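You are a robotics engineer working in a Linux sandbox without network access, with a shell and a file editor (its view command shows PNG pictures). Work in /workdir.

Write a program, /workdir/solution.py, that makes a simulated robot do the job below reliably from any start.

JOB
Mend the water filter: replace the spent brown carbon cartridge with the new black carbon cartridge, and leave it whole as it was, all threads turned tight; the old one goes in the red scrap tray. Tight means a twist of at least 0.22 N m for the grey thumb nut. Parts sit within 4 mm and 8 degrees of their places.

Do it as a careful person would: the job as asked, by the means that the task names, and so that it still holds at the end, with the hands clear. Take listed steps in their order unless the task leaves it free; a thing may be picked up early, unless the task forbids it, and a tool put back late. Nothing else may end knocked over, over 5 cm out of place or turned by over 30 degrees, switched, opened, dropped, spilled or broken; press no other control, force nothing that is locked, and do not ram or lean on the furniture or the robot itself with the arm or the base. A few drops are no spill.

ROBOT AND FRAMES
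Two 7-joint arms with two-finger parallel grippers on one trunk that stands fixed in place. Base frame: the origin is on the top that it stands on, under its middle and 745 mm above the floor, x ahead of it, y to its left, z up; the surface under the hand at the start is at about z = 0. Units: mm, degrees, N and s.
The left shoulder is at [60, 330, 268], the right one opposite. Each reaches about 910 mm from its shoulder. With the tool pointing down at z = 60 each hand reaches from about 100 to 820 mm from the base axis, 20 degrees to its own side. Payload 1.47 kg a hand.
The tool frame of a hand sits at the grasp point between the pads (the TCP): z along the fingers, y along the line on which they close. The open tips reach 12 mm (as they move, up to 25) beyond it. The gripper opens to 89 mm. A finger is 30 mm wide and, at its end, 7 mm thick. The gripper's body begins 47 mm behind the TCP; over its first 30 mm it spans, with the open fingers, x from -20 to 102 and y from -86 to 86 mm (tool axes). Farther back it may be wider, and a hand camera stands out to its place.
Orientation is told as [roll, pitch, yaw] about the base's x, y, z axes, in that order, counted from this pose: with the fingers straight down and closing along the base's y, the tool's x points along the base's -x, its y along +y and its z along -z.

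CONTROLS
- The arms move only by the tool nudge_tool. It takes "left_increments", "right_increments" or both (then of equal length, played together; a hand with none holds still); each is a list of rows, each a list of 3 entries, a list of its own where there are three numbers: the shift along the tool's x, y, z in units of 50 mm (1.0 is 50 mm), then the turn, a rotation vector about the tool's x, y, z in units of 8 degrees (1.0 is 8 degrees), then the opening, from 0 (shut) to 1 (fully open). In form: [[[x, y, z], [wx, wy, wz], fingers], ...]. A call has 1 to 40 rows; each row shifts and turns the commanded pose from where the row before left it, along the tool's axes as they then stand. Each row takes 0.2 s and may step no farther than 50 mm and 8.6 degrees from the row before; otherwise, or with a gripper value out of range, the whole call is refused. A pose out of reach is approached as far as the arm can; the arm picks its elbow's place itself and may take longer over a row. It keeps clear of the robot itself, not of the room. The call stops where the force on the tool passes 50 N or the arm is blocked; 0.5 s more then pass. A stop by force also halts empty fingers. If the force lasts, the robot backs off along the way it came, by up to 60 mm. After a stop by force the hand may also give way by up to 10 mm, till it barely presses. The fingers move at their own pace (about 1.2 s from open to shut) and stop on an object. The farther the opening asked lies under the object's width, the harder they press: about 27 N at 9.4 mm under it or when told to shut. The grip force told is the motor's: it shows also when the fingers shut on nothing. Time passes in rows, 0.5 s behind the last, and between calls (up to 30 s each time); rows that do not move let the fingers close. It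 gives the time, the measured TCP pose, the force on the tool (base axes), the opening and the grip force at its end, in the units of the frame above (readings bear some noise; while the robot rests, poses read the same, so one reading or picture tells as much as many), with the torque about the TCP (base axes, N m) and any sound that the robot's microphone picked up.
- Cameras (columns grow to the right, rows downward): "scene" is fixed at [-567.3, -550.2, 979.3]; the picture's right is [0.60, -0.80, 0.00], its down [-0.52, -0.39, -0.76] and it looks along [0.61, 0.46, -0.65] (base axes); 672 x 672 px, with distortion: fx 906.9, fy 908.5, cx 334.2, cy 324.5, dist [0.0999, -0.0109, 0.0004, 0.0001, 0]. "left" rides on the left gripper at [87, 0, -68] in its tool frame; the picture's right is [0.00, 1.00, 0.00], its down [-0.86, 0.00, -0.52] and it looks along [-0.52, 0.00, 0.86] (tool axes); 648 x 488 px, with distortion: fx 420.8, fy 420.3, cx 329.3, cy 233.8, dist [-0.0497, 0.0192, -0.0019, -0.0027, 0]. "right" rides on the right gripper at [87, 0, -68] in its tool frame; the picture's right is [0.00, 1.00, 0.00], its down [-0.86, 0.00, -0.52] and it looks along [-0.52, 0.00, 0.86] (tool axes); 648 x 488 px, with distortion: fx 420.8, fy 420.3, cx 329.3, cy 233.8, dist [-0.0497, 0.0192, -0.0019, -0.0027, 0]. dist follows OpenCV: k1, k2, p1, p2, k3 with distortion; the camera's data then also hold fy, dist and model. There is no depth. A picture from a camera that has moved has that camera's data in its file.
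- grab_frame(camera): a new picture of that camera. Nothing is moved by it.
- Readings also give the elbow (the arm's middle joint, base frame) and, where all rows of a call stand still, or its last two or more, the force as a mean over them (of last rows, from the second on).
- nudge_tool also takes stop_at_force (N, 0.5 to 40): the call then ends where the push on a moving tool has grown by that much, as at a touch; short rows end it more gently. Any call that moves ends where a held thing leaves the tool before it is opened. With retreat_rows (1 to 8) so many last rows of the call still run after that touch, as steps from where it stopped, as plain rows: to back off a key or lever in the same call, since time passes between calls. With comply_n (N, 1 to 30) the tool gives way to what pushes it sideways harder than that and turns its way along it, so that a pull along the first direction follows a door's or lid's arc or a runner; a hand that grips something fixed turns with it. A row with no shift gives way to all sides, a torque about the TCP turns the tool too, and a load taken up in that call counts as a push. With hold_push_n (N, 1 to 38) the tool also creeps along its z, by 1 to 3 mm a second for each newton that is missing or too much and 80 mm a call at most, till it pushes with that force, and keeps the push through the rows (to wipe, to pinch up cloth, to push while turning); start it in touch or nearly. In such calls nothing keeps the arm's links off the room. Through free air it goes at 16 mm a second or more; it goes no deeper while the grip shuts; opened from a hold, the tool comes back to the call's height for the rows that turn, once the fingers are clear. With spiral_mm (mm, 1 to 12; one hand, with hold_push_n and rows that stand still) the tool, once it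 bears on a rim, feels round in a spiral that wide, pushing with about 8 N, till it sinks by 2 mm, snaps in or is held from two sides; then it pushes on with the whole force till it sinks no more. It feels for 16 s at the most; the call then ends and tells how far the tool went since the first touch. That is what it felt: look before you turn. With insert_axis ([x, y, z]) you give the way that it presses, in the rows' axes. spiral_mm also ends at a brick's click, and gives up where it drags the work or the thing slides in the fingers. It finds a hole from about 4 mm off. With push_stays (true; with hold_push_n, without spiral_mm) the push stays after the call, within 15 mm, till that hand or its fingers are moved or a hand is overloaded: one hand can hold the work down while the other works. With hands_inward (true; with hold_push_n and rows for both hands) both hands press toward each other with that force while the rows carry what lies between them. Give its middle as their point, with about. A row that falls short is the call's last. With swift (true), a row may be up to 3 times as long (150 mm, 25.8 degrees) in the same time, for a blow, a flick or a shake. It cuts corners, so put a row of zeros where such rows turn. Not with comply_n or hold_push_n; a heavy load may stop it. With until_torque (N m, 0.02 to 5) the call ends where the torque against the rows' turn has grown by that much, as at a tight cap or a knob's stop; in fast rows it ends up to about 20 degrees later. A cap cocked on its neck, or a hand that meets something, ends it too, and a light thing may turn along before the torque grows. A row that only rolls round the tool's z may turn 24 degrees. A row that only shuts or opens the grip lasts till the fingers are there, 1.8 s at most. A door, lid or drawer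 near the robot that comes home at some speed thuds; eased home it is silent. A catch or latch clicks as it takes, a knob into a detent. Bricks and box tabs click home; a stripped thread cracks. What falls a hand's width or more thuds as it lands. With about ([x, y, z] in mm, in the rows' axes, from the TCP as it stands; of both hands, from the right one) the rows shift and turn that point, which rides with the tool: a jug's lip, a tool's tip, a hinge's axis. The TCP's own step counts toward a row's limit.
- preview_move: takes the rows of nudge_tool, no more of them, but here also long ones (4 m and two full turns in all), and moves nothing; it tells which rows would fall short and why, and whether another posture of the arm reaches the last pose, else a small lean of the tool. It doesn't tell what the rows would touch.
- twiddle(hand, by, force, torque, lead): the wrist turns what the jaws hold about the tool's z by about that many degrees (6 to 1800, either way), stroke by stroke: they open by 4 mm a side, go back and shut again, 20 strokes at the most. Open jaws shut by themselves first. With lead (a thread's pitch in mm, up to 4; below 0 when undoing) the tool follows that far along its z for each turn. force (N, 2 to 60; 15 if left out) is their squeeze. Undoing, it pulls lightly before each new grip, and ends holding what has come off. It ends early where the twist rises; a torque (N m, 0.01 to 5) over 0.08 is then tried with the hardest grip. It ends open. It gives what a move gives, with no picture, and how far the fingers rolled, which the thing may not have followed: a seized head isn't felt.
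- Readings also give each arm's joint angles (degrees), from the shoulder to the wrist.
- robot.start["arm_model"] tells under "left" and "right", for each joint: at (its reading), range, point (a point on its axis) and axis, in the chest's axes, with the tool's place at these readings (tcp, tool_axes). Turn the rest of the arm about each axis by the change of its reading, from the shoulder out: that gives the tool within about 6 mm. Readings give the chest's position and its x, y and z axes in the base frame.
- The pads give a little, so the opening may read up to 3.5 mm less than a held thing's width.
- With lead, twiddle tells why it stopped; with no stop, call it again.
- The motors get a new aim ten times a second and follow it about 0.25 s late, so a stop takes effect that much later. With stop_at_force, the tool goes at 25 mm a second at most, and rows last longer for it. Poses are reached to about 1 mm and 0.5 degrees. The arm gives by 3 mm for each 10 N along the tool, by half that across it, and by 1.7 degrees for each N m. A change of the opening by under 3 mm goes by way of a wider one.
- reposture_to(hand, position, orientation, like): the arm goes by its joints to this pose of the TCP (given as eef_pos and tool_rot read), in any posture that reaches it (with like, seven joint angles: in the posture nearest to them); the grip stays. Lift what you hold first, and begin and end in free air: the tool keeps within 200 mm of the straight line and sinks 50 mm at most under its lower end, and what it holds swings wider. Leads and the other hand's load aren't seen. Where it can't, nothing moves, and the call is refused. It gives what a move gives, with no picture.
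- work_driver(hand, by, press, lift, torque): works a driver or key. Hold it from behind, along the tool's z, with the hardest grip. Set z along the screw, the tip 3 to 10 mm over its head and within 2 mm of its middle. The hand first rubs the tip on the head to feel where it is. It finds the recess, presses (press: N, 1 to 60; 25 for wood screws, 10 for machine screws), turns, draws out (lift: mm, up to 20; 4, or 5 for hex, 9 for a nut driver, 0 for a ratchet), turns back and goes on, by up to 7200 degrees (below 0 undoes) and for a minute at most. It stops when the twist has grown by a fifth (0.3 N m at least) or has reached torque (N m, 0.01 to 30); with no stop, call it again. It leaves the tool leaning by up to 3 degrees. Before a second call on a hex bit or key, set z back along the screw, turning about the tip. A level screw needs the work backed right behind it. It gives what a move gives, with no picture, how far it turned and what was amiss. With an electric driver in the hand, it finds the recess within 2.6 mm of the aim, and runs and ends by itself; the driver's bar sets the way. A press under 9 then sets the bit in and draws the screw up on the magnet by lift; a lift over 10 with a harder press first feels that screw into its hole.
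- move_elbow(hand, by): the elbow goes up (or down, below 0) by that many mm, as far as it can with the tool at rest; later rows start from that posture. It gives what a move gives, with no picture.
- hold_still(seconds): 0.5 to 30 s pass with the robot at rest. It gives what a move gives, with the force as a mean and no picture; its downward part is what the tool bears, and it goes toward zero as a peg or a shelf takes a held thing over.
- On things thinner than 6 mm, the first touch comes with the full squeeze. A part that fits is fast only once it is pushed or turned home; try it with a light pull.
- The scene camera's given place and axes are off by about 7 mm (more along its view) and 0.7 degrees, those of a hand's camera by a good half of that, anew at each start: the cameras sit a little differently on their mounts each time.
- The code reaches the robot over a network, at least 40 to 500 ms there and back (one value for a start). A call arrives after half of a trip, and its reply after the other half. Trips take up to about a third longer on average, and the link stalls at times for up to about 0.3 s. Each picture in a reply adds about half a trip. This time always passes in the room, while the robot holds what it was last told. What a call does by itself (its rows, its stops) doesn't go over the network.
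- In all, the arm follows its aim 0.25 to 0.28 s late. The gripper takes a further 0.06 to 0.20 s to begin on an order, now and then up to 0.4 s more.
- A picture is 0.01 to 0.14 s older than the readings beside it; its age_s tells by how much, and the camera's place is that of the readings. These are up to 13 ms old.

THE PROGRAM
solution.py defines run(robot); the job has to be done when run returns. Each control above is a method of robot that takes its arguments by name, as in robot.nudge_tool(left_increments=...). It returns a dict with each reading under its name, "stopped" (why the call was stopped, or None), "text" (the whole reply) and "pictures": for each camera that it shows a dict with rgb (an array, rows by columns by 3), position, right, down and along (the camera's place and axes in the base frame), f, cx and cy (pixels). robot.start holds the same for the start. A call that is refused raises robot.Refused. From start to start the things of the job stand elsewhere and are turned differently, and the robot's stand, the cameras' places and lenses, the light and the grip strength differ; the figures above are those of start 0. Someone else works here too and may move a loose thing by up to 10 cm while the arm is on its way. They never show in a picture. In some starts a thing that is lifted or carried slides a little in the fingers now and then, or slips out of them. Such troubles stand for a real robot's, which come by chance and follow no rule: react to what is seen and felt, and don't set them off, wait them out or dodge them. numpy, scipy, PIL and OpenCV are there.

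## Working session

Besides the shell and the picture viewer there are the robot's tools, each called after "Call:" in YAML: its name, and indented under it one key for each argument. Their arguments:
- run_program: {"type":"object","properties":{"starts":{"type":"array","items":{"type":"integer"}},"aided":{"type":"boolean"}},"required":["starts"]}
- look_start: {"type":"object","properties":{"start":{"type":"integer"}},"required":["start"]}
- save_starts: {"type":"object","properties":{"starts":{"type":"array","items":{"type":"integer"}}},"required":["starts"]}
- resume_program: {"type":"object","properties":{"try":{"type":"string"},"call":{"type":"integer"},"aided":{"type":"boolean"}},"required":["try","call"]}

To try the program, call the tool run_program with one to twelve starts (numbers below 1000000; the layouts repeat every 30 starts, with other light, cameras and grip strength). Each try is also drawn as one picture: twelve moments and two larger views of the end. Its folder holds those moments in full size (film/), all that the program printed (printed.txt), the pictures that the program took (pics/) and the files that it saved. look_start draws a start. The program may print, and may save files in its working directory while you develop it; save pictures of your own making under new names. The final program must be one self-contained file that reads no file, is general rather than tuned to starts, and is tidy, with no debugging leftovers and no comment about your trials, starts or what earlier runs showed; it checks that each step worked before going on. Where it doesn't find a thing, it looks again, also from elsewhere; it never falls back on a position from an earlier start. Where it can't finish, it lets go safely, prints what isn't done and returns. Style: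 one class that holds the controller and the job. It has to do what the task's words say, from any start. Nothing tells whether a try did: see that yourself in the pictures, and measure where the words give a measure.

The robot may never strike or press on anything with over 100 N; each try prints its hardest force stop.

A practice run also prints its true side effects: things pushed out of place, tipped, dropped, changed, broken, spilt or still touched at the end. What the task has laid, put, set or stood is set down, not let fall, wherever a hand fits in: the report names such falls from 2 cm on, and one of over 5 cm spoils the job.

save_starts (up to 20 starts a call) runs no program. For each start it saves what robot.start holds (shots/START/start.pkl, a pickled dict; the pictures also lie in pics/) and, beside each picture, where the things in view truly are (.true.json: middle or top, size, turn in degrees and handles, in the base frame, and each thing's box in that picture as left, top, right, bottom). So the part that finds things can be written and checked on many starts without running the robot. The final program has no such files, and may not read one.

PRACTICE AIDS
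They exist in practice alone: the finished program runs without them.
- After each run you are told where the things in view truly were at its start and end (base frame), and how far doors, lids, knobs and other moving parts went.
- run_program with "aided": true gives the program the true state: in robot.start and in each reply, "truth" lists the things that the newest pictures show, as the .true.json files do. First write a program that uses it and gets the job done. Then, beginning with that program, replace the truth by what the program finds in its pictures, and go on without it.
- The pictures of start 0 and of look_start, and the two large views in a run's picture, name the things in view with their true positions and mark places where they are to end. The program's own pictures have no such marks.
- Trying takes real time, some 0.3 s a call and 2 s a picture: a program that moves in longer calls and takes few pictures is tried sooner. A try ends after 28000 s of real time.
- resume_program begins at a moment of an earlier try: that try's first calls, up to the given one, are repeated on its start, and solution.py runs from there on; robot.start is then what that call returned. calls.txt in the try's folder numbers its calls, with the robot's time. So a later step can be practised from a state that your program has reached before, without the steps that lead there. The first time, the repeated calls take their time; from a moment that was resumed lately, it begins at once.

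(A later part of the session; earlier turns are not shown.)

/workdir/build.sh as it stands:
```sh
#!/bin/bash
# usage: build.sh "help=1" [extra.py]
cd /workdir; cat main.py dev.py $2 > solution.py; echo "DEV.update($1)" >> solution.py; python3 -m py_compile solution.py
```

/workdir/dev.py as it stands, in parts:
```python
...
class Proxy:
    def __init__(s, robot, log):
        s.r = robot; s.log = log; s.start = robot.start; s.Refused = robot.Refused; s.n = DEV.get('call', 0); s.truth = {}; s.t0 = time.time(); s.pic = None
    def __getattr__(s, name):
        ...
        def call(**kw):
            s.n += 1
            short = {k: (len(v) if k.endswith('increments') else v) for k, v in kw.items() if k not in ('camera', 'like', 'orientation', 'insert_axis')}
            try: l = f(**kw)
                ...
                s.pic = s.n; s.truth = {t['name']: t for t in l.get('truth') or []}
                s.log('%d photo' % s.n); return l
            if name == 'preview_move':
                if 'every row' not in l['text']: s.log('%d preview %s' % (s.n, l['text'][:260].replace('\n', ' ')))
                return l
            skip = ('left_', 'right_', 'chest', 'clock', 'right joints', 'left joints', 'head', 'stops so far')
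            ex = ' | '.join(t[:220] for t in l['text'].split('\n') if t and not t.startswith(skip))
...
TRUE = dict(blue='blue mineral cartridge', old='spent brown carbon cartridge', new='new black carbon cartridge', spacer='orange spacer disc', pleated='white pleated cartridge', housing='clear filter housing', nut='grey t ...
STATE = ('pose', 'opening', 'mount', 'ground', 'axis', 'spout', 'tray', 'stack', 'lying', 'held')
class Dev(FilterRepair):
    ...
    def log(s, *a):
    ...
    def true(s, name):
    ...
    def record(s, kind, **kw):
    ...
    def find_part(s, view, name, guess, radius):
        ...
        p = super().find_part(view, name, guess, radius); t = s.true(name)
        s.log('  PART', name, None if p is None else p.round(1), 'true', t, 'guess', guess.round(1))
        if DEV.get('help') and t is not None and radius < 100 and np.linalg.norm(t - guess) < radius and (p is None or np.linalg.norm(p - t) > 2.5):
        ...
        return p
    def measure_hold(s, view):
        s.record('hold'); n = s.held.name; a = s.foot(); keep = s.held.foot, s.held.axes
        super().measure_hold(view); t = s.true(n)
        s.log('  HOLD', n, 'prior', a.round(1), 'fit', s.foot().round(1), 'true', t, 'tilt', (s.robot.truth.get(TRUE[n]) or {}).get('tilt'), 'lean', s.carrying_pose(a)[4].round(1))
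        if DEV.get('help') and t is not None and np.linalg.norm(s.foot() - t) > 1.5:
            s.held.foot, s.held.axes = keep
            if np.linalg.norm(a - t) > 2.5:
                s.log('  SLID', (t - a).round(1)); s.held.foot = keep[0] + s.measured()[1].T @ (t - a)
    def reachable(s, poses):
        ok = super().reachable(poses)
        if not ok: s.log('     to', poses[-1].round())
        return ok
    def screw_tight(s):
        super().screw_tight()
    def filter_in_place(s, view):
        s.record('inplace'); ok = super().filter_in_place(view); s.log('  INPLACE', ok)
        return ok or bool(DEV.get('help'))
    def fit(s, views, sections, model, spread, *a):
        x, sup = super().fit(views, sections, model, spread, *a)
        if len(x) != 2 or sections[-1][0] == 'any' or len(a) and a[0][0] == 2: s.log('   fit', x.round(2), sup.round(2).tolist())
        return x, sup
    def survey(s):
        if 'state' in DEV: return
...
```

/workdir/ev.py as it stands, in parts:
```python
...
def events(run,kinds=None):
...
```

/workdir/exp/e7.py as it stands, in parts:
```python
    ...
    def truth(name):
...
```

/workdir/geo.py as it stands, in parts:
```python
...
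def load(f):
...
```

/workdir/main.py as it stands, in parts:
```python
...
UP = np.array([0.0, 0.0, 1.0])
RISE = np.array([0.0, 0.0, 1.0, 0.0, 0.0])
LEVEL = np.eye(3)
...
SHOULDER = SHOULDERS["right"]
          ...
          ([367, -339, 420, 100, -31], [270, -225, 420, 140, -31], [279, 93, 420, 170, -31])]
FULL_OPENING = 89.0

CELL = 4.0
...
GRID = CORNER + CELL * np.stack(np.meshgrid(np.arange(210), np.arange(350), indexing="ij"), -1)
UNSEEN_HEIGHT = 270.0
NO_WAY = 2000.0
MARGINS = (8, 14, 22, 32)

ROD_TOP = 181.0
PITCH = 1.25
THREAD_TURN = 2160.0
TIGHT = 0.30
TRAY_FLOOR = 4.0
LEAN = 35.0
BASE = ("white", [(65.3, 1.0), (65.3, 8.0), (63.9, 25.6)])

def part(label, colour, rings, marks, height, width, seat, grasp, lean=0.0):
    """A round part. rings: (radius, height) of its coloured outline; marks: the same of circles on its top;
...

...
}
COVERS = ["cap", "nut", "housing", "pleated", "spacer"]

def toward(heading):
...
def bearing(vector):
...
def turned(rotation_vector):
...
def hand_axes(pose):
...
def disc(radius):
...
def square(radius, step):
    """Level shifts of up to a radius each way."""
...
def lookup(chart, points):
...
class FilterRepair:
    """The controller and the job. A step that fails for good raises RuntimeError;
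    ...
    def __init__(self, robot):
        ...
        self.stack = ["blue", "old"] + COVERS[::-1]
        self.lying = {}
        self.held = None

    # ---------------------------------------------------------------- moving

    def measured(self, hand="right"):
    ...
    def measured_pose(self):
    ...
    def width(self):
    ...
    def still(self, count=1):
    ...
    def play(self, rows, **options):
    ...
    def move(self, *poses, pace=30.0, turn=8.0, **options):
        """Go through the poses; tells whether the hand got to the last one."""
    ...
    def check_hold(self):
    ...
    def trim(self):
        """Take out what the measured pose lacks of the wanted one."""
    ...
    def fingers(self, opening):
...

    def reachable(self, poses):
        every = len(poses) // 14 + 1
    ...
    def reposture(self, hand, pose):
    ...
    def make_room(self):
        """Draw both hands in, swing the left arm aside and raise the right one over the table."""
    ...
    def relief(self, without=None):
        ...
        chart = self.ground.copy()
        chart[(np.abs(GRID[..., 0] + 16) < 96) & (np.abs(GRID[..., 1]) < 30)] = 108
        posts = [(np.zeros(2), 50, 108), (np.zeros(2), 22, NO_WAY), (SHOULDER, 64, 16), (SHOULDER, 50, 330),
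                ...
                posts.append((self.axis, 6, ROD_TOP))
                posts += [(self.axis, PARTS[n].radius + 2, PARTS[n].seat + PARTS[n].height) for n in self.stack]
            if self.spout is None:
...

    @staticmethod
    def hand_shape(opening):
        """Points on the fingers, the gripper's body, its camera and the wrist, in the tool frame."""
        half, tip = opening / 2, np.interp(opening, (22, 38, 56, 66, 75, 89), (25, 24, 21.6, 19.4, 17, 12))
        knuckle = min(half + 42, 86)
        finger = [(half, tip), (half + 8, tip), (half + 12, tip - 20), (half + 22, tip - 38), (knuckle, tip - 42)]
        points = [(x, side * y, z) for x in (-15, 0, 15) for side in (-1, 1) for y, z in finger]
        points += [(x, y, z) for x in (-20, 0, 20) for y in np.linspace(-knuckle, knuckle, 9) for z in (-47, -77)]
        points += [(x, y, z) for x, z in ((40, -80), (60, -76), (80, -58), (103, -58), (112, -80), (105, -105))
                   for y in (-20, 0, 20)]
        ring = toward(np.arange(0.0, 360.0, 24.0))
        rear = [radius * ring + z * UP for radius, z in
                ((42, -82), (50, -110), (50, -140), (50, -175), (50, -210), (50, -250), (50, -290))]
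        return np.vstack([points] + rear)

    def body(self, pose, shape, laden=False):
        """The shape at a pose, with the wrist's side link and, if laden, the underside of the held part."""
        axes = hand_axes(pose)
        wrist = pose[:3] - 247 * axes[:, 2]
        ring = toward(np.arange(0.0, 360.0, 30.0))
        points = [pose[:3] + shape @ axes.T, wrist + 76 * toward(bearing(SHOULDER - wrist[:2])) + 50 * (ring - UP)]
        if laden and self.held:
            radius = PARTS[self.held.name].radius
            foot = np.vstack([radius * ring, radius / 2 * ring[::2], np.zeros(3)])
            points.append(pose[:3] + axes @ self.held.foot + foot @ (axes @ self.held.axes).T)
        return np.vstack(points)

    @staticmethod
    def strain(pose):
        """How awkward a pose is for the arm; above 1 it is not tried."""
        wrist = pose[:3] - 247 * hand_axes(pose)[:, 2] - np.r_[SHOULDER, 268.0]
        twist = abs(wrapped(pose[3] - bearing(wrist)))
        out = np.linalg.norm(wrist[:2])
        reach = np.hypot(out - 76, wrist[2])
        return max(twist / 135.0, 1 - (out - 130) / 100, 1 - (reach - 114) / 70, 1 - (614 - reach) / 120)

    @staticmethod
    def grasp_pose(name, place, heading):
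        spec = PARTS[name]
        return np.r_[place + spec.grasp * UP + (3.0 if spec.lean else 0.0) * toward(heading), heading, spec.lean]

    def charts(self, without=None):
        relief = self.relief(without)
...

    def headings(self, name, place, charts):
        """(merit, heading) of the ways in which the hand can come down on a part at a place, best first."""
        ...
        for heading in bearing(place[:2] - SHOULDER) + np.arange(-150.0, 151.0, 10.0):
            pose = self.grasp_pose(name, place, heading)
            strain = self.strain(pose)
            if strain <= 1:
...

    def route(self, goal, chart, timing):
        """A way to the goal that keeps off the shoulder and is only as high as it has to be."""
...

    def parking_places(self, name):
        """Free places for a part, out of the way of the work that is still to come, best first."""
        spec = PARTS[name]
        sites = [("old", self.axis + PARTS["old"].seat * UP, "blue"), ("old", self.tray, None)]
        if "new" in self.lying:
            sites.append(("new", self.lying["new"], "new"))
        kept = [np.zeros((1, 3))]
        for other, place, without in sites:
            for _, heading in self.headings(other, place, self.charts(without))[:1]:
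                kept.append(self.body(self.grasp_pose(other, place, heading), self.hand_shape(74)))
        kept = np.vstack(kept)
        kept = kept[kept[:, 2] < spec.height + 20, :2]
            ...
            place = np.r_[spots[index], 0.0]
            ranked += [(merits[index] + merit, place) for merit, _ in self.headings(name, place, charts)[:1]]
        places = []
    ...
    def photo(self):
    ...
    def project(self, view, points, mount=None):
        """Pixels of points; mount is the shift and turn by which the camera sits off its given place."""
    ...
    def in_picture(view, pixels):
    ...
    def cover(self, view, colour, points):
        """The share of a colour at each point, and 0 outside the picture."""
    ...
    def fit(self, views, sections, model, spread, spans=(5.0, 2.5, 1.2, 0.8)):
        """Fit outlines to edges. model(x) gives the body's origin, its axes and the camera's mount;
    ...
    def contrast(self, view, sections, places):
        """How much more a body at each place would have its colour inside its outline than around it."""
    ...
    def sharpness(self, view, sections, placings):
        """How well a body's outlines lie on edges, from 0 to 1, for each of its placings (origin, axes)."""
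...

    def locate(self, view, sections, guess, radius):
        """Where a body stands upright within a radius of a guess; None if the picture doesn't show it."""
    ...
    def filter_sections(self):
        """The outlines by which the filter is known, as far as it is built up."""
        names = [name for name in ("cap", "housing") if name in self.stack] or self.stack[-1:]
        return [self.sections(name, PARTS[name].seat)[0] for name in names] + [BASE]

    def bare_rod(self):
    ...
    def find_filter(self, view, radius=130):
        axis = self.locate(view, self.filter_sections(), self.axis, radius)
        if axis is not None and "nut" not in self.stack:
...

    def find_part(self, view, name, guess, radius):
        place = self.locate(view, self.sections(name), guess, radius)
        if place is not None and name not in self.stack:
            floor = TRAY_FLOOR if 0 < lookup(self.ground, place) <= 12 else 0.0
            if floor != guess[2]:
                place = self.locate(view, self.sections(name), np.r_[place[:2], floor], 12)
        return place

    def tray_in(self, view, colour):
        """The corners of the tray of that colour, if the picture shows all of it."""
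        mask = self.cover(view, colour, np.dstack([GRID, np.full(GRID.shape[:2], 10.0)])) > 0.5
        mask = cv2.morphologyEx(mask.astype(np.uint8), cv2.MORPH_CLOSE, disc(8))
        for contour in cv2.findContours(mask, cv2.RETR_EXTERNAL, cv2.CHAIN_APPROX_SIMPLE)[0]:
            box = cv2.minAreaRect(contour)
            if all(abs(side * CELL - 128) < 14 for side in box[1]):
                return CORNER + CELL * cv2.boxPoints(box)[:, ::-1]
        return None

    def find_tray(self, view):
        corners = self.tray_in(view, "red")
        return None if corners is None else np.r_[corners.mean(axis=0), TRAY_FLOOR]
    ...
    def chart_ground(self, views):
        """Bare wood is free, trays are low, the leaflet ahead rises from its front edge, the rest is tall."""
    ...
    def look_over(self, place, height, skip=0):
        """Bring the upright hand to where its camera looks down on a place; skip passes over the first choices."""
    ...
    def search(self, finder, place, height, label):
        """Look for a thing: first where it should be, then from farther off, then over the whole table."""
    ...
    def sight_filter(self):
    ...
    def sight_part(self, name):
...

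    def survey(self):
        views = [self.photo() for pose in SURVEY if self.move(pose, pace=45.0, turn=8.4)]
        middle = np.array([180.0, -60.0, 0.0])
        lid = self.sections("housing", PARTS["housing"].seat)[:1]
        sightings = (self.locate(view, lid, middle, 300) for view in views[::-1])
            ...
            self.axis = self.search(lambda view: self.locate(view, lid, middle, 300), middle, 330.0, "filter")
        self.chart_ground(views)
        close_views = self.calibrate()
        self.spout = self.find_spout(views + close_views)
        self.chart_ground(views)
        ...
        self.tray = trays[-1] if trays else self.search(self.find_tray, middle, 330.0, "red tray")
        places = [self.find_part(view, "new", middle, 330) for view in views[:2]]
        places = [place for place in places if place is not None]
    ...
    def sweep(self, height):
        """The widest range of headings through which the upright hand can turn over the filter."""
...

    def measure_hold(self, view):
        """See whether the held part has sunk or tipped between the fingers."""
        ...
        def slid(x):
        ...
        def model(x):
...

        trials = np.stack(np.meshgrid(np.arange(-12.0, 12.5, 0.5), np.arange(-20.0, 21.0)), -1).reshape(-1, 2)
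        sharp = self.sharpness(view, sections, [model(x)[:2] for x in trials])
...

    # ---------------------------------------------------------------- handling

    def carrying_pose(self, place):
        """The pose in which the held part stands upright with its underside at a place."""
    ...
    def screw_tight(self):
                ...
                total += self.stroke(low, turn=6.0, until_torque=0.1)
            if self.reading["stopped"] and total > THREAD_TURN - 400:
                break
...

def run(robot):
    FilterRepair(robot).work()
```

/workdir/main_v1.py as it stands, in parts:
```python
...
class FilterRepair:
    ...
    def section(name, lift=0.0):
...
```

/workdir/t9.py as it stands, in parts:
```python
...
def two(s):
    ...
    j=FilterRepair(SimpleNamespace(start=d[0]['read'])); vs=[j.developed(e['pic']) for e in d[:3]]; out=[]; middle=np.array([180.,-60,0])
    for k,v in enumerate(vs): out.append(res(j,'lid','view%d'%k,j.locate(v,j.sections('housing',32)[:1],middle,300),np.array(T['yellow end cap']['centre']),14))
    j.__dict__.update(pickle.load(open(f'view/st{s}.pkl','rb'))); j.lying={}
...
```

```bash
cd /workdir && python3 - <<'E'
s=open('main.py').read()
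def between(a,b,new):
    global s
    i=s.index(a); k=s.index(b,i); s=s[:i]+new+s[k:]
def rep(a,b,n=1):
    global s
    assert a in s,a
    s=s.replace(a,b) if n==0 else s.replace(a,b,n)

rep('FULL_OPENING = 89.0\n','''HUB = np.array([300.0, -100.0, 380.0, 45.0, 0.0])
FULL_OPENING = 89.0
FINGERTIPS = ((22, 38, 56, 66, 75, 89), (25, 24, 21.6, 19.4, 17, 12))
''')
rep('NO_WAY = 2000.0\n','NO_WAY = 2000.0\nWALL_LIMIT = 565.0\n')
between('def part(label','COVERS = ','''def part(label, colour, rings, marks, height, width, seat, tips, lean=0.0, mouth=0.0):
    """A round part; heights count from its underside. rings: (radius, height) of its coloured outline;
    marks: the same of the circles on its top; width: where it is gripped; seat: its height on the filter;
    tips: where the fingertips end; lean: how the hand leans to clear the rod; mouth: where its bore begins."""
    return SimpleNamespace(label=label, colour=colour, rings=rings, marks=marks, radius=max(r for r, _ in rings),
                           height=height, width=width, seat=seat, tips=tips, lean=lean, mouth=mouth)


def drum(label, colour, height, seat, tips):
    rings = [(27.2, 0.0), (28.0, 0.8), (28.0, height - 0.8), (27.2, height)]
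    return part(label, colour, rings, [(27.5, height), (6.0, height)], height, 56, seat, tips, LEAN)


PARTS = {
    "blue": drum("blue cartridge", "blue", 30, 32, 9.7),
    "old": drum("brown cartridge", "brown", 30, 62, 9.7),
    "new": drum("black cartridge", "black", 30, 62, 9.7),
    "spacer": drum("orange spacer", "orange", 12, 92, 2.7),
    "pleated": drum("white cartridge", "white", 30, 104, 9.7),
    "housing": part("housing", "blue", [(37.4, 105), (37.4, 106.8), (36, 108.6)], [(4.7, 124)], 124, 30, 32, 111.5,
                    mouth=105.0),
    "nut": part("thumb nut", "grey", [(18.5, 0), (18.5, 13), (17.5, 14)], [(18, 14), (4.4, 14)], 14, 38, 156, 3.5),
    "cap": part("end cap", "yellow", [(11, 0), (11, 12.7), (8, 16)], [], 16, 22, 172, 3.0),
}
''')
rep('''        chart[(np.abs(GRID[..., 0] + 16)''','''        chart[GRID[..., 0] > WALL_LIMIT] = NO_WAY
        chart[(np.abs(GRID[..., 0] + 16)''')
rep('np.interp(opening, (22, 38, 56, 66, 75, 89), (25, 24, 21.6, 19.4, 17, 12))','np.interp(opening, *FINGERTIPS)')
between('    @staticmethod\n    def grasp_pose','    def charts','''    @staticmethod
    def grasp_pose(name, place, heading, lean):
        spec, angle = PARTS[name], np.radians(lean)
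        height = spec.tips + np.interp(spec.width, *FINGERTIPS) * np.cos(angle) + 15 * abs(np.sin(angle))
        return np.r_[place + height * UP + 5 * np.sin(angle) * toward(heading), heading, lean]

''')
rep('def headings(self, name, place, charts):','def headings(self, name, place, lean, charts):')
rep('pose = self.grasp_pose(name, place, heading)\n            strain','pose = self.grasp_pose(name, place, heading, lean)\n            strain')
between('    def route(self','    def parking_places','''    @staticmethod
    def off_shoulder(pose):
        out = pose[:2] - SHOULDER
        return np.r_[SHOULDER + out * max(1.0, 190.0 / np.linalg.norm(out)), pose[2:]]

    def paths(self, goal):
        """Chains of close poses that lead to the goal: the direct one first, then some that turn elsewhere."""
        def leg(first, last):
            change = last - first
            count = int(max(np.linalg.norm(change[:2]) / 14, np.linalg.norm(change[3:]) / 3.5)) + 1
            return [first + change * share for share in np.arange(1, count + 1) / count]

        if np.linalg.norm(goal[:2] - self.pose[:2]) < 40 and abs(goal[4] - self.pose[4]) < 5:
            yield [self.pose] + leg(self.pose, goal)
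        first, last = self.off_shoulder(self.pose), self.off_shoulder(goal)
        upright = np.array([1, 1, 1, 1, 0])
        hub_in, hub_out = np.r_[HUB[:3], first[3:]], np.r_[HUB[:3], last[3:]]
        for stops in ([], [np.r_[first[:3], last[3:]]], [np.r_[last[:3], first[3:]]], [hub_in, hub_out],
                      [first * upright, last * upright], [pose * upright for pose in (first, hub_in, hub_out, last)]):
            across = [pose for ends in zip([first] + stops, stops + [last]) for pose in leg(*ends)]
            yield [self.pose] + leg(self.pose, first) + [self.off_shoulder(pose) for pose in across] + leg(last, goal)

    def route(self, path, chart, floor):
        """The path, lifted to a floor and over whatever the chart holds; None if there is no way over."""
        way, goal = np.array(path), path[-1]
        shape = np.vstack([self.hand_shape(self.opening), self.hand_shape(self.width())])
        need = []
        for pose in way:
            points = self.body(pose, shape, laden=True)
            need.append(max(floor, pose[2] + np.max(lookup(chart, points) + 12 - points[:, 2])))
        need[0], need[-1] = max(need[0], self.pose[2]), max(need[-1], goal[2])
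        need = np.minimum(np.maximum.accumulate(need), np.maximum.accumulate(need[::-1])[::-1])
        apart = np.abs(np.subtract.outer(np.arange(len(way)), np.arange(len(way))))
        way[:, 2] = np.max(need - 14 * np.maximum(apart - 2, 0), axis=1)
        if way[:, 2].max() > 480:
            return None
        climb = [way[0]] * 2 if way[0, 2] > self.pose[2] + 2 else []
        return climb + list(way[2:-1:2]) + [way[-1]] * (2 if way[-1, 2] > goal[2] + 2 else 1) + [goal]

    def travel(self, goal, then=None):
        """Go to the goal if the arm can get there, and from there to the pose then. The empty hand stays high."""
        relief = self.relief()
        cruise = 0.0 if self.held else min(max(self.pose[2], goal[2]), 250.0)
        for margin, floor in ((20, cruise), (8, 0.0)):
            chart = cv2.dilate(relief, disc(margin))
            for path in self.paths(goal):
                way = self.route(path, chart, floor)
                if way and self.reachable(way + ([] if then is None else [then])):
                    return self.follow(way)
        return False

    def follow(self, way):
        """Go along a way; where something stops the arm, go back to where it began."""
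        start = self.pose
        if self.move(*way, pace=42.0, turn=8.4):
            return True
        if self.reading["stopped"]:
            self.bumps += 1
            passed = np.argmin(np.linalg.norm(np.array(way) - self.pose, axis=1))
            self.move(*way[:passed][::-1], start)
            if self.bumps > 2:
                raise RuntimeError("something unseen is in the arm's way")
        return False

    def hover(self, name, place, lean, height, without=None):
        """Bring the hand to a height over its grasp of a part at a place."""
        headings = []
        for _, heading in self.headings(name, place, lean, self.charts(without)):
            if all(abs(heading - other) > 15 for other in headings):
                headings.append(heading)
        grasps = [self.grasp_pose(name, place, heading, lean) for heading in headings[:7]]

        def approach():
            return any(self.travel(grasp + height * RISE, then=grasp) for grasp in grasps)

        return bool(grasps) and (approach() or self.untangle() and approach())

    def untangle(self):
        """Give an arm that has wound itself up its plain posture back; tells whether it had."""
        if abs(self.reading["right_joint angles"][2]) < 80 or not self.travel(HUB):
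            return False
        self.reposture("right", HUB)
        return True

''')
rep('''        self.held = None

    # ----''','''        self.held = None
        self.bumps = 0

    # ----''')
between('        sites = [("old"','        kept = np.vstack(kept)','''        sites = [("old", self.axis + PARTS["old"].seat * UP, "blue"), ("old", self.tray, None)]
        if "new" in self.lying:
            sites.append(("new", self.lying["new"], "new"))
        kept = [np.zeros((1, 3))]
        for other, place, without in sites:
            for _, heading in self.headings(other, place, LEAN, self.charts(without))[:1]:
                kept.append(self.body(self.grasp_pose(other, place, heading, LEAN), self.hand_shape(74)))
''')
rep('self.headings(name, place, charts)[:1]]','self.headings(name, place, spec.lean, charts)[:1]]')

between('    def locate(self','    @staticmethod\n    def sections','''    def locate(self, view, sections, guess, radius, sure=0.7, taken=None):
        """Where a body stands upright within a radius of a guess, off the taken cells, with outlines
        at least so sharp; None if the picture doesn't show it."""
        coloured = [section for section in sections if section[0] != "any"]
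        places = guess + square(radius, 2.0 if radius < 60 else 4.0)
        places = places[self.in_picture(view, self.project(view, places + sections[0][1][-1][1] * UP))]
        if taken is not None:
            places = places[~lookup(taken, places)]
        if not len(places):
            return None
        scores = np.concatenate([self.contrast(view, coloured, places[k:k + 20000])
                                 for k in range(0, len(places), 20000)])
        starts = [guess]
        while len(starts) < 6 and scores.max() > 0.1:
            starts.append(places[np.argmax(scores)])
            scores[np.linalg.norm(places - starts[-1], axis=1) < 12] = 0
        best, best_merit = None, sure + 0.38
        self.debug = []
        for start in starts:
            near = start + square(8, 1.0)
            start = near[np.argmax(self.sharpness(view, sections, [(place, LEVEL) for place in near]))]
            x, _ = self.fit([view], sections, lambda x: (start + np.r_[x, 0], LEVEL, self.mount),
                            np.array([2.0, 2.0]), (1.2, 0.8))
            place = start + np.r_[x, 0]
            sharp = self.sharpness(view, sections, [(place, LEVEL)])[0]
            merit = sharp + self.contrast(view, coloured, place[None])[0]
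            self.debug.append((place, sharp, merit - sharp))
            if sharp > sure and merit > best_merit:
                best, best_merit = place, merit
        return best

''')
rep('self.locate(view, self.filter_sections(), self.axis, radius)','self.locate(view, self.filter_sections(), self.axis, radius, sure=0.58)')
between('    def find_part(self','    def tray_in','''    def find_part(self, view, name, guess, radius):
        """Where a part stands: on the filter at the guess's height, or else on the table or in a tray."""
        if name in self.stack:
            return self.locate(view, self.sections(name), guess, radius)
        relief = self.relief(name)
        taken = (relief > self.ground) & (relief > 30)
        for floor in sorted((0.0, TRAY_FLOOR), key=lambda floor: abs(floor - guess[2])):
            place = self.locate(view, self.sections(name), np.r_[guess[:2], floor], radius, taken=taken)
            if place is not None:
                tray = max(self.around(view, colour, name, place) for colour in ("red", "green"))
                if (tray > 0.5) == (floor > 0):
                    return place
        return None

    def around(self, view, colour, name, place):
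        """The share of a colour on the ground just before a part at a place, as the camera sees it."""
        arc = toward(bearing(view.place - place) + np.arange(-80.0, 81.0, 10.0))
        return self.cover(view, colour, place + np.stack([(PARTS[name].radius + gap) * arc for gap in (3, 6)])).mean()

''')
between('        lid = self.sections("housing"','        self.chart_ground(views)\n        close','''        top = self.filter_sections()[:2]
        sightings = (self.locate(view, top, middle, 300, sure=0.5) for view in views[::-1])
        self.axis = next((axis for axis in sightings if axis is not None), None)
        if self.axis is None:
            self.axis = self.search(lambda view: self.locate(view, top, middle, 300, sure=0.5), middle, 330.0, "filter")
''')
between('        places = [self.find_part(view, "new"','        self.chart_ground(views)\n\n    def calibrate','''        sightings = (self.find_part(view, "new", middle, 330) for view in views)
        self.lying["new"] = next((place for place in sightings if place is not None), middle)
        if self.lying["new"] is middle:
            self.sight_part("new")
''')
between('        trials = np.stack(np.meshgrid(np.arange(-12.0','    # ---------------------------------------------------------------- handling','''        pitches = np.arange(-20.0, 21.0) if PARTS[self.held.name].radius > 20 else np.zeros(1)
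        trials = np.stack(np.meshgrid(np.arange(-12.0, 12.5, 0.5), pitches), -1).reshape(-1, 2)
        sharp = self.sharpness(view, sections, [model(x)[:2] for x in trials])
        merit = sharp - 0.006 * np.abs(trials[:, 0]) - 0.003 * np.abs(trials[:, 1])
        self.debug = trials[np.argmax(merit)], merit.max(), merit[len(merit) // 2]
        if merit.max() > max(0.6, merit[len(merit) // 2] + 0.04):
            self.held.foot, self.held.axes = slid(trials[np.argmax(merit)])

''')
between('    def carrying_pose','def run(robot)','''    def carrying_lean(self):
        """The lean at which the held part is upright."""
        upright = self.held.axes[:, 2]
        return np.degrees(np.arctan2(-upright[0], -upright[2]))

    def carrying_pose(self, place):
        """The pose in which the held part stands upright with its underside at a place."""
        pose = np.r_[place, self.pose[3], self.carrying_lean()]
        pose[:3] -= hand_axes(pose) @ self.held.foot
        return pose

    def foot(self):
        point, axes = self.measured()
        return point + axes @ self.held.foot

    def feel_down(self, depth, force=4.0):
        """Lower the hand until it touches something; tells whether it did."""
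        return not self.move(self.pose - depth * RISE, pace=5.0, stop_at_force=force)

    def feel_for_bore(self, push, width):
        """Press the held part down and let it circle until the rod's tip enters it."""
        down = (hand_axes(self.pose).T @ -UP).tolist()
        self.play(self.still(5), hold_push_n=push, spiral_mm=width, insert_axis=down)
        self.pose = np.r_[self.measured()[0], self.pose[3:]]
        self.check_hold()

    def reach_for(self, name, lean):
        """Put the open fingers around a part, wherever it is; returns its place, or None if there is no room."""
        spec = PARTS[name]
        on_filter = name in self.stack
        for _ in range(5):
            if on_filter:
                self.sight_filter()
            guess = self.axis + spec.seat * UP if on_filter else self.lying[name]
            self.opening = max(spec.width + 18, 70.0)
            if not self.hover(name, guess, lean, 45.0 if lean else 60.0, without=name):
                return None
            place = self.find_part(self.photo(), name, guess, 20)
            if place is None:
                if not on_filter:
                    self.sight_part(name)
                continue
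            if not on_filter:
                self.lying[name] = place
            if np.linalg.norm(place - guess) > 8:
                continue
            self.opening = spec.width + 18
            grasp = self.grasp_pose(name, place, *self.pose[3:])
            self.move(grasp + (spec.height - spec.tips + 10) * RISE, pace=15.0)
            self.trim()
            if not self.feel_down(self.pose[2] - grasp[2]) or self.pose[2] < grasp[2] + 2:
                self.trim()
                return place
            self.move(grasp + 50 * RISE, pace=15.0)
        raise RuntimeError(f"the fingers do not get around the {spec.label}")

    def squeeze(self, name):
        self.fingers(PARTS[name].width - 13)
        return -4.5 < self.width() - PARTS[name].width < 2

    def take_hold(self, name, place):
        """Note that the part at a place is now in the shut fingers, which have drawn it to their middle."""
        point, axes = self.measured()
        heading = turned([0, 0, self.pose[3]])
        self.held = SimpleNamespace(name=name, foot=axes.T @ (place - point) * (1, 0, 1), axes=axes.T @ heading)
        self.lying.pop(name, None)
        if name in self.stack:
            self.stack.remove(name)

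    def pick(self, name, lean):
        """Take a part off the filter or the table; tells whether there was room for that."""
        spec = PARTS[name]
        on_filter = name in self.stack
        for _ in range(3):
            place = self.reach_for(name, lean)
            if place is None:
                return False
            if self.squeeze(name):
                break
            self.fingers(spec.width + 18)
            self.move(self.pose + 45 * RISE, pace=15.0)
        else:
            raise RuntimeError(f"the {spec.label} cannot be gripped")
        if name == "nut" and on_filter:
            place = self.unscrew()
        self.take_hold(name, place)
        lift = ROD_TOP + 14 - place[2] if on_filter else 36.0
        if not self.move(self.pose + lift * RISE, pace=10.0):
            raise RuntimeError(f"the {spec.label} does not come free")
        return True

    def let_go(self):
        self.held = None
        self.fingers(self.width() + 18)
        self.move(self.pose + 30 * RISE, pace=12.0)

    def set_down(self, place, colour):
        """Stand the held part on a place that has to show a colour; tells whether that was done."""
        name = self.held.name
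        if not self.hover(name, place, self.carrying_lean(), 40.0):
            return False
        view = self.photo()
        self.measure_hold(view)
        if self.around(view, colour, name, place) < 0.7:
            return False
        self.move(self.carrying_pose(place + 15 * UP), pace=12.0)
        if self.feel_down(25.0) and abs(self.foot()[2] - place[2]) < 6:
            self.lying[name] = np.r_[self.foot()[:2], place[2]]
            self.let_go()
            return True
        self.move(self.pose + 40 * RISE, pace=12.0)
        return False

    def park(self):
        label = PARTS[self.held.name].label
        if not any(self.set_down(place, "wood") for place in self.parking_places(self.held.name)):
            raise RuntimeError(f"there is no free place for the {label}")
        return True

    def scrap(self):
        """Stand the held cartridge in the red tray and see that it is there."""
        spots = [self.tray] + [self.tray + 20 * toward(angle) for angle in np.arange(0.0, 360.0, 60.0)]
        charts = self.charts()
        merits = [max(self.headings("old", spot, self.carrying_lean(), charts), default=(-99,))[0] for spot in spots]
        merits[0] += 12
        placed = any(self.set_down(spots[k], "red") for k in np.argsort(merits)[:-3:-1])
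        if not placed:
            self.park()
        self.tray = self.search(self.find_tray, self.tray, 210.0, "red tray")
        if placed:
            place = self.find_part(self.photo(), "old", self.lying["old"], 20)
            if place is None:
                self.sight_part("old")
        return self.lying["old"][2] > 0 and np.linalg.norm(self.lying["old"] - self.tray) < 45

    def aim_at_rod(self):
        """Bring the held part just over the rod's tip, in line with it; tells whether that was done."""
        name = self.held.name
        for _ in range(3):
            seat = self.axis + PARTS[name].seat * UP
            if not self.hover(name, seat, self.carrying_lean(), ROD_TOP + 20 - seat[2], without="blue"):
                return False
            view = self.photo()
            self.measure_hold(view)
            if self.filter_in_place(view):
                self.move(self.carrying_pose(self.axis + (ROD_TOP + 6) * UP), pace=10.0)
                self.trim()
                return True
            self.sight_filter()
        return False

    def filter_in_place(self, view):
        sections = [self.bare_rod()] if PARTS[self.held.name].lean else [BASE]
        x, support = self.fit([view], sections, lambda x: (self.axis + np.r_[x, 0], LEVEL, self.mount),
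                              np.array([1.0, 1.0]), (2.0, 1.2, 0.8))
        return support.mean() > 0.25 and np.linalg.norm(x) < 2.5

    def slide_down(self, goal):
        """Lower the held part, which is in line with the rod, until it rests at a height; tells whether it does."""
        entry = ROD_TOP - PARTS[self.held.name].mouth
        if entry < ROD_TOP and not self.feel_down(self.foot()[2] - entry - 6):
            self.trim()
        for force in (3.0, 4.0, 5.0, 6.0, 8.0):
            touched = self.feel_down(self.foot()[2] - goal + 6, force)
            height = self.foot()[2]
            if height < goal + 3:
                return touched
            if abs(height - entry) < 5:
                self.feel_for_bore(6.0, 5.0)
                if self.foot()[2] > entry - 2:
                    break
            else:
                self.move(self.pose + np.r_[self.force()[:2] / 7.0, 1.0, 0, 0])
        return False

    def press_on_cap(self):
        seat = PARTS["cap"].seat
        self.feel_down(self.foot()[2] - seat + 4, 3.0)
        self.feel_for_bore(14.0, 4.0)
        return abs(self.foot()[2] - seat) < 2.5

    def install(self):
        """Put the held part in its place on the filter; failing that, set it down to be taken anew."""
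        name = self.held.name
        rest = PARTS[name].seat + (PITCH * THREAD_TURN / 360 + 2 if name == "nut" else 0)
        for _ in range(2):
            if not self.aim_at_rod():
                break
            if self.press_on_cap() if name == "cap" else self.slide_down(rest):
                self.stack.append(name)
                if name == "nut":
                    self.screw_tight()
                self.let_go()
                return True
            self.move(self.pose + (ROD_TOP + 20 - self.foot()[2]) * RISE, pace=10.0)
        self.park()
        return False

    # ---------------------------------------------------------------- the thumb nut

    def stroke(self, heading, turn=24.0, **options):
        """Turn the gripped nut to a heading, following its thread; returns how far it went."""
        start = self.pose.copy()
        goal = start + (heading - start[3]) * np.array([0, 0, PITCH / 360, 1, 0])
        self.move(goal, turn=turn, **options)
        return abs(self.pose[3] - start[3])

    def regrip_nut(self, heading, lift=0.0):
        self.fingers(PARTS["nut"].width + 11)
        self.move(np.r_[self.pose[:3] + lift * UP, heading, 0.0], turn=24.0)
        if not self.squeeze("nut"):
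            raise RuntimeError("the fingers have lost the thumb nut")

    def nut_holds(self):
        """Whether the thread resists a light pull."""
        self.play(self.still(3))
        before = self.force()[2]
        self.move(self.pose + 2.5 * RISE, self.pose + 2.5 * RISE, self.pose + 2.5 * RISE)
        pull = before - self.force()[2]
        self.move(self.pose - 2.5 * RISE)
        return pull > 1.8

    def stroke_range(self):
        low, high = self.sweep(self.pose[2])
        ends = []
        for end in (low, high):
            for heading in np.linspace(end, self.pose[3], 12):
                if self.reachable([np.r_[self.pose[:3], heading, 0.0]]):
                    break
            ends.append(heading)
        if ends[1] - ends[0] < 30:
            raise RuntimeError("the wrist cannot turn the thumb nut")
        return ends

    def unscrew(self):
        """Undo the gripped nut until it is free of the thread; returns the place of its underside."""
        low, high = self.stroke_range()
        start = self.pose[2]
        total = self.stroke(high)
        while total < THREAD_TURN or self.nut_holds():
            if total > 2 * THREAD_TURN:
                raise RuntimeError("the thumb nut does not come off")
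            self.regrip_nut(low)
            total += max(self.stroke(high), 20.0)
        return np.r_[self.pose[:2], PARTS["nut"].seat + self.pose[2] - start]

    def screw_tight(self):
        """Run the held nut down its thread until it is snug, then give it the twist that makes it tight."""
        lift = self.grasp_pose("nut", self.foot(), 0.0, 0.0)[2] - self.measured()[0][2]
        self.held = None
        low, high = self.stroke_range()
        total, snug = 0.0, 0
        while total < 1.5 * THREAD_TURN and snug < 3:
            brisk = THREAD_TURN - 150 - total
            if brisk > 20:
                total += max(self.stroke(max(low, self.pose[3] - brisk), until_torque=0.15), 5.0)
            else:
                total += max(self.stroke(low, turn=6.0, until_torque=0.1), 5.0)
            if self.reading["stopped"] and abs(self.pose[2] - self.grasp_pose("nut", UP, 0.0, 0.0)[2] - 155) < 4.5:
                snug += 1
                if self.last_twist(low, high):
                    return
                self.regrip_nut(high)
            elif self.pose[3] < low + 5:
                self.regrip_nut(high, lift)
                lift = 0.0
        raise RuntimeError("the thumb nut does not draw tight")

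    def last_twist(self, low, high):
        """Tighten the snug nut; tells whether the twist rose to what is asked."""
        if not low + 45 < self.pose[3] < high - 45:
            self.regrip_nut((low + high) / 2)
        self.reading = self.robot.twiddle(hand="right", by=32.0, torque=TIGHT, lead=PITCH)
        self.pose = self.measured_pose() * (1, 1, 1, 1, 0)
        self.opening = self.width()
        return "rose to the torque" in self.reading["text"]

    # ---------------------------------------------------------------- the job

    def recover(self, name):
        """Find a part that has left the fingers: it may have slid back onto the filter."""
        fell = self.lying.pop(name)
        self.fingers(PARTS[name].width + 18)
        if np.linalg.norm(fell - self.axis) < 15 and self.look_over(self.axis, 250.0):
            self.stack.append(name)
            if self.find_part(self.photo(), name, self.axis + PARTS[name].seat * UP, 10) is not None:
                return
            self.stack.remove(name)
        self.lying[name] = fell
        self.sight_part(name)

    def transfer(self, name, deliver):
        """Take a part and deliver it, as often as it takes."""
        spec = PARTS[name]
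        for _ in range(6):
            try:
                if deliver == self.install:
                    self.sight_filter()
                lean = spec.lean if name in self.stack or deliver == self.install else 0.0
                if self.pick(name, lean):
                    if deliver():
                        return
                elif lean and name in self.lying and self.pick(name, 0.0):
                    self.park()
                else:
                    raise RuntimeError(f"the hand cannot get at the {spec.label}")
            except LookupError as slip:
                print(slip)
                self.recover(name)
                if deliver == self.install and name in self.stack and name not in ("nut", "cap"):
                    return
        raise RuntimeError(f"the {spec.label} does not get to its place")

    def steps(self):
        steps = [(f"take off the {PARTS[name].label}", name, self.park) for name in COVERS]
        steps.append(("put the brown cartridge in the red tray", "old", self.scrap))
        return steps + [(f"fit the {PARTS[name].label}", name, self.install) for name in ["new"] + COVERS[::-1]]

    def give_up(self):
        """Set down whatever is held and take the hand away."""
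        for measure in (lambda: self.held and self.foot()[2] > ROD_TOP and self.park(),
                        lambda: self.held and self.feel_down(self.foot()[2] + 10), self.let_go):
            try:
                measure()
            except (RuntimeError, LookupError, self.robot.Refused) as trouble:
                print(f"While letting go: {trouble}.")

    def work(self):
        steps = self.steps()
        try:
            self.make_room()
            self.survey()
            while steps:
                self.transfer(*steps[0][1:])
                steps.pop(0)
            self.sight_filter()
            print("The filter is mended.")
        except (RuntimeError, self.robot.Refused) as trouble:
            print(f"Stopped: {trouble}. Not done: {'; '.join(step[0] for step in steps) or 'the last look'}.")
            self.give_up()


''')
open('main.py','w').write(s)
E
python3 -c "import main"; python3 t8.py | grep -v " off " | cut -c1-120; python3 t9.py | tail -7; python3 t10.py | cut -c1-150
```

```text
old      near   n=8 found=8 err 0.81 max 1.3 good min [0.87 0.47] sum 1.40 bad max [0.67 0.88] sum 1.40
old      absent n=24 found=0  good min None  bad max [0.68 0.28] sum 0.91
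old      wide   n=8 found=8 err 0.81 max 1.3 good min [0.87 0.47] sum 1.40 bad max [0.7  0.68] sum 1.19
new      near   n=6 found=6 err 0.54 max 0.8 good min [0.89 0.63] sum 1.55 bad max [0.48 0.81] sum 1.26
new      absent n=18 found=0  good min None  bad max [0.51 0.22] sum 0.61
new      wide   n=6 found=6 err 0.53 max 0.8 good min [0.89 0.63] sum 1.56 bad max [0.75 0.79] sum 1.26
spacer   near   n=14 found=14 err 0.66 max 1.4 good min [0.86 0.58] sum 1.48 bad max [0.6  0.87] sum 1.39
spacer   absent n=42 found=0  good min None  bad max [0.62 0.18] sum 0.61
spacer   wide   n=14 found=14 err 0.66 max 1.4 good min [0.86 0.58] sum 1.48 bad max [0.73 0.86] sum 1.58
pleated  near   n=14 found=14 err 0.72 max 1.2 good min [0.84 0.31] sum 1.19 bad max [0.62 0.57] sum 1.11
pleated  absent n=42 found=0  good min None  bad max [0.59 0.4 ] sum 0.85
pleated  wide   n=14 found=12 err 0.74 max 1.2 good min [0.84 0.35] sum 1.21 bad max [0.73 0.49] sum 1.00
housing  near   n=14 found=14 err 0.66 max 0.9 good min [0.92 0.93] sum 1.84 bad max [0.73 1.  ] sum 1.66
housing  absent n=42 found=0  good min None  bad max [0.57 0.27] sum 0.62
housing  wide   n=14 found=14 err 0.66 max 0.9 good min [0.92 0.93] sum 1.85 bad max [0.72 1.  ] sum 1.65
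nut      near   n=11 found=11 err 0.65 max 1.4 good min [0.81 0.52] sum 1.39 bad max [0.59 0.97] sum 1.51
nut      absent n=33 found=0  good min None  bad max [0.64 0.44] sum 0.94
nut      wide   n=11 found=11 err 0.58 max 1.1 good min [0.81 0.51] sum 1.39 bad max [0.67 0.63] sum 1.11
cap      near   n=11 found=11 err 0.63 max 1.0 good min [0.96 0.69] sum 1.67 bad max [0.72 0.87] sum 1.59
cap      absent n=33 found=0  good min None  bad max [0.71 0.5 ] sum 1.13
cap      wide   n=11 found=11 err 0.63 max 1.2 good min [0.96 0.68] sum 1.67 bad max [0.71 0.83] sum 1.54
new moved        n=6 found=6 err 0.93 max 1.2 good(6) min [0.9 0.5] bad max [0.91 0.54]
lid view0        n=12 found=0  good(3) min [0.47 0.43] bad max [0.66 0.23]
lid view1        n=12 found=7 err 4.52 max 6.3 good(11) min [0.52 0.5 ] bad max [0.8 0.3]
lid view2        n=12 found=11 err 3.60 max 7.7 good(12) min [0.53 0.57] bad max [0.8  0.37]
newfar view0     n=12 found=12 err 1.07 max 2.0 good(12) min [0.87 0.75] bad max [0.67 0.9 ]
newfar view1     n=12 found=12 err 0.73 max 1.4 good(12) min [0.95 0.88] bad max [0.86 0.48]
newfar view2     n=12 found=11 err 41.54 max 208.2 good(10) min [0.5  0.49] bad max [0.86 0.48]
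old 0 7 xy [0.6 1.5] z [-0.1  0.1  0.7] pitch [0, 0, 0, 1, 0, 0, 0] sharp 0.81
old 5 7 xy [1.  2.6] z [-1.6  0.4  0.7] pitch [6, 0, 0, 0, 8, 0, 0] sharp 0.77
old -3 7 xy [1.  3.7] z [-1.3  0.4  0.7] pitch [0, 0, 1, 0, 9, 0, 0] sharp 0.78
new 0 6 xy [1.2 1.7] z [-0.2 -0.   0.6] pitch [0, 0, 0, 0, 0, 0] sharp 0.83
new 5 6 xy [1.3 2.3] z [-0.2  0.1  0.7] pitch [0, 1, 0, 0, 0, 0] sharp 0.79
new -3 6 xy [1.4 2.6] z [-0.2  0.1  0.7] pitch [0, 1, 0, 0, 0, 0] sharp 0.76
spacer 0 14 xy [0.6 1.3] z [-0.7 -0.   0.3] pitch [0, 0, 0, 0, 0, 0, 1, 0, 1, 1, 0, 0, 0, 0] sharp 0.81
spacer 5 14 xy [0.6 1.3] z [-0.6  0.   0.4] pitch [0, 0, 1, 0, 1, 1, 1, 0, 1, 1, 0, 1, 0, 0] sharp 0.77
spacer -3 14 xy [0.6 1.4] z [-0.6  0.1  0.7] pitch [0, 0, 0, 0, 1, 0, 0, 0, 1, 1, 0, 1, 0, 0] sharp 0.80
pleated 0 14 xy [0.7 1.2] z [-0.5  0.2  0.9] pitch [0, 0, 0, 1, 0, 0, 0, 0, 0, 0, 0, 0, 0, 0] sharp 0.78
pleated 5 14 xy [1.2 3.3] z [-0.3  0.2  4.5] pitch [0, 0, 6, 5, 4, 4, 7, 0, 1, 0, 1, 0, 0, 0] sharp 0.70
pleated -3 14 xy [0.9 2.1] z [-0.3  0.2  1. ] pitch [0, 0, 1, 1, 0, 0, 0, 0, 1, 0, 1, 0, 0, 0] sharp 0.71
housing 0 16 xy [1.6 8. ] z [-3.3 -0.1  1.5] pitch [0, 0, 0, 0, 0, 0, 0, 0, 0, -3, -4, -4, 0, 0, 0, 0] sharp 0.71
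housing 5 16 xy [2. 7.] z [-2.3  0.8  1.5] pitch [0, 0, -1, 1, 0, 0, 1, 1, 0, -3, -4, -4, -1, 0, 0, 0] sharp 0.69
housing -3 16 xy [ 2.7 12.1] z [-2.4  0.5  2. ] pitch [-1, 0, -1, -1, -1, -1, -1, -1, -1, -3, -6, -6, 0, -1, -1, -1] sharp 0.71
nut 0 11 xy [0.6 1. ] z [-0.9 -0.2  1.5] pitch [0, 0, 0, 0, 0, 0, 0, 0, 0, 0, 0] sharp 0.80
nut 5 11 xy [0.8 1.7] z [-0.2  0.6  2. ] pitch [3, 3, 3, 3, 3, 3, 3, 3, 3, 3, 3] sharp 0.81
nut -3 11 xy [1.  1.9] z [-1.2  0.7  2. ] pitch [-6, -6, -6, -6, -6, -6, -6, -6, -6, -6, -6] sharp 0.63
cap 0 11 xy [0.5 0.7] z [-0.4 -0.1  1.1] pitch [0, 0, 0, 0, 0, 0, 0, 0, 0, 0, 0] sharp 0.84
cap 5 11 xy [0.7 1.4] z [-0.1  0.5  2.2] pitch [3, 3, 3, 3, 3, 3, 3, 3, 3, 3, 3] sharp 0.80
cap -3 11 xy [0.9 1.3] z [-0.4  0.2  1.1] pitch [-6, -6, -6, -6, -6, -6, -6, -6, -6, -6, -6] sharp 0.82
```

```bash
cd /workdir && python3 - <<'E'
s=open('main.py').read()
def between(a,b,new):
    global s
    i=s.index(a); k=s.index(b,i); s=s[:i]+new+s[k:]
def rep(a,b,n=1):
    global s
    assert a in s,a
    s=s.replace(a,b) if n==0 else s.replace(a,b,n)
rep('LookupError','InterruptedError',0)
rep('''            if self.reading["stopped"] and abs(self.pose[2] - self.grasp_pose("nut", UP, 0.0, 0.0)[2] - 155) < 4.5:''','''            if self.reading["stopped"] and total > THREAD_TURN - 400:''')
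rep('''COVERS = [''','''LOOSE_ON_ROD = {"nut": 163.5, "cap": 179.5}
COVERS = [''')
rep('''        self.lying = {}
''','''        self.seats = {name: spec.seat for name, spec in PARTS.items()}
        self.lying = {}
''')
rep('PARTS[n].radius + 2, PARTS[n].seat + PARTS[n].height) for n in self.stack','PARTS[n].radius + 2, self.seats[n] + PARTS[n].height) for n in self.stack')
rep('self.sections(name, PARTS[name].seat)[0] for name in names','self.sections(name, self.seats[name])[0] for name in names')
rep('guess = self.axis + spec.seat * UP if on_filter','guess = self.axis + self.seats[name] * UP if on_filter')
rep('''        if name == "nut" and on_filter:
            place = self.unscrew()
''','''        if name == "nut" and on_filter and self.seats[name] == spec.seat:
            place = self.unscrew()
''')
rep('''        self.lying.pop(name, None)
        if name in self.stack:''','''        self.lying.pop(name, None)
        self.seats[name] = PARTS[name].seat
        if name in self.stack:''')
rep('''        rest = PARTS[name].seat + (PITCH * THREAD_TURN / 360 + 2 if name == "nut" else 0)
''','')
rep('self.slide_down(rest):','self.slide_down(LOOSE_ON_ROD.get(name, PARTS[name].seat)):')
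rep('''            if height < goal + 3:
                return touched''','''            if height < goal + 4:
                return touched''')
rep('''            self.stack.append(name)
            if self.find_part(self.photo(), name, self.axis + PARTS[name].seat * UP, 10) is not None:
                return
            self.stack.remove(name)
''','''            height = LOOSE_ON_ROD.get(name, PARTS[name].seat)
            if self.locate(self.photo(), self.sections(name), self.axis + height * UP, 6) is not None:
                self.stack.append(name)
                self.seats[name] = height
                return
''')
rep('name in self.stack and name not in ("nut", "cap"):','name in self.stack and name not in LOOSE_ON_ROD:')
rep('''        if placed:
            place = self.find_part(self.photo(), "old", self.lying["old"], 20)
            if place is None:
                self.sight_part("old")
''','''        if placed:
            self.sight_part("old")
''')
open('main.py','w').write(s)

s=open('dev.py').read()
rep("STATE = ('pose',","STATE = ('seats', 'pose',")
rep('''                s.log('%d photo' % s.n); return l''','''                s.log('%d photo' % s.n)
                for k, t in s.truth.items():
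                    if k in s.seen and k.endswith(('tray', 'base', 'leaflet')) and np.linalg.norm(np.subtract(t['centre'], s.seen[k])) > 4: s.log('  MOVED', k, s.seen[k], t['centre'])
                    s.seen[k] = t['centre']
                return l''')
rep("s.truth = {}; s.t0","s.truth = {}; s.seen = {}; s.t0")
between("    def measure_hold(s","    def reachable",'''    def measure_hold(s, view):
        s.record('hold'); n = s.held.name; a = s.foot()
        super().measure_hold(view); t = s.true(n)
        s.log('  HOLD', n, 'prior', a.round(1), 'fit', s.foot().round(1), 'true', t, 'tilt', (s.robot.truth.get(TRUE[n]) or {}).get('tilt'), 'lean', s.carrying_lean().round(1), np.round(s.debug[1:], 2))
    def recover(s, name):
        s.log('  SLIP', name, s.pose.round())
        pickle.dump(dict({k: getattr(s, k) for k in STATE}, done=s.done, call=s.robot.n, slipped=name), open('slip%d.pkl' % s.robot.n, 'wb'))
        super().recover(name)
    def find_tray(s, view):
        s.record('tray'); p = super().find_tray(view); s.log('  TRAY', None if p is None else p.round(1), (s.robot.truth.get('red scrap tray') or {}).get('centre')); return p
    def set_down(s, place, colour):
        ok = super().set_down(place, colour)
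        if not ok: s.log('  NOSET', place.round(), colour)
        return ok
''')
between("    def screw_tight(s","    def filter_in_place","")
between("    def fit(s, views","    def survey",'''    def fit(s, views, sections, model, spread, *a):
        x, sup = super().fit(views, sections, model, spread, *a)
        if len(x) > 2 or spread[0] == 1: s.log('   fit', x.round(2), sup.round(2).tolist())
        return x, sup
''')
rep("'true', t, 'guess', guess.round(1))","'true', t, 'guess', guess.round(1), 'tilt', (s.robot.truth.get(TRUE[name]) or {}).get('tilt'), 'q', max([(round(float(a), 2), round(float(b), 2)) for _, a, b in getattr(s, 'debug', []) if np.ndim(_) == 1] if isinstance(getattr(s, 'debug', 0), list) else [], default=None))")
open('dev.py','w').write(s)
E
sed -i "s/j.locate(v,j.sections('housing',32)\[:1\],middle,300)/j.locate(v,j.filter_sections()[:2],middle,300,sure=0.5)/" t9.py; python3 t9.py | grep lid
cat > t11.py <<'E'
from ev import *
import time
for r,k,name in (('runs/012_start43',6,'new'),):
    st=pickle.load(open(f'{r}/state{k}.pkl','rb')); e=list(events(r))[-1]
    j=FilterRepair(SimpleNamespace(start=e['reading'])); j.__dict__.update(st); j.pose=e['state']['pose']; j.opening=74
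    H=j.headings(name,j.lying[name],35,j.charts(name))
    for _,h in H[:6]:
        g=j.grasp_pose(name,j.lying[name],h,35)+45*RISE; t=time.process_time()
        print(round(h),[[ (lambda w:None if w is None else int(max(p[2] for p in w)))(j.route(p,cv2.dilate(j.relief(),disc(m)),0)) for p in j.paths(g)] for m in (20,8)],round(time.process_time()-t,2))
print([ (n,FilterRepair.grasp_pose(n,np.zeros(3),0,PARTS[n].lean).round(1).tolist()) for n in PARTS])
E
python3 t11.py; ./build.sh "" && python3 -m pyflakes main.py 2>&1 | head
```

```text
lid view0        n=12 found=1 err 4.79 max 4.8 good(1) min [0.6  0.61] bad max [0.71 0.34]
lid view1        n=12 found=7 err 6.56 max 20.0 good(6) min [0.95 0.87] bad max [0.78 0.29]
lid view2        n=12 found=11 err 3.63 max 7.7 good(11) min [0.95 0.88] bad max [0.79 0.19]
125 [[None, None, None, None, None, None], [None, None, None, None, None, None]] 0.63
135 [[None, None, None, None, None, 250], [None, None, None, None, None, 250]] 0.62
145 [[None, None, None, None, None, 250], [None, None, None, None, None, 250]] 0.63
65 [[None, None, None, None, None, None], [None, None, None, None, None, None]] 0.61
55 [[None, None, 250, None, None, 250], [None, None, 250, 253, None, 250]] 0.62
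155 [[None, None, None, None, None, 250], [None, None, None, None, None, 250]] 0.63
[('blue', [2.9, 0.0, 36.0, 0.0, 35.0]), ('old', [2.9, 0.0, 36.0, 0.0, 35.0]), ('new', [2.9, 0.0, 36.0, 0.0, 35.0]), ('spacer', [2.9, 0.0, 29.0, 0.0, 35.0]), ('pleated', [2.9, 0.0, 36.0, 0.0, 35.0]), ('housing', [0.0, 0.0, 136.0, 0.0, 0.0]), ('nut', [0.0, 0.0, 27.5, 0.0, 0.0]), ('cap', [0.0, 0.0, 28.0, 0.0, 0.0])]
python3.13: No module named pyflakes
```

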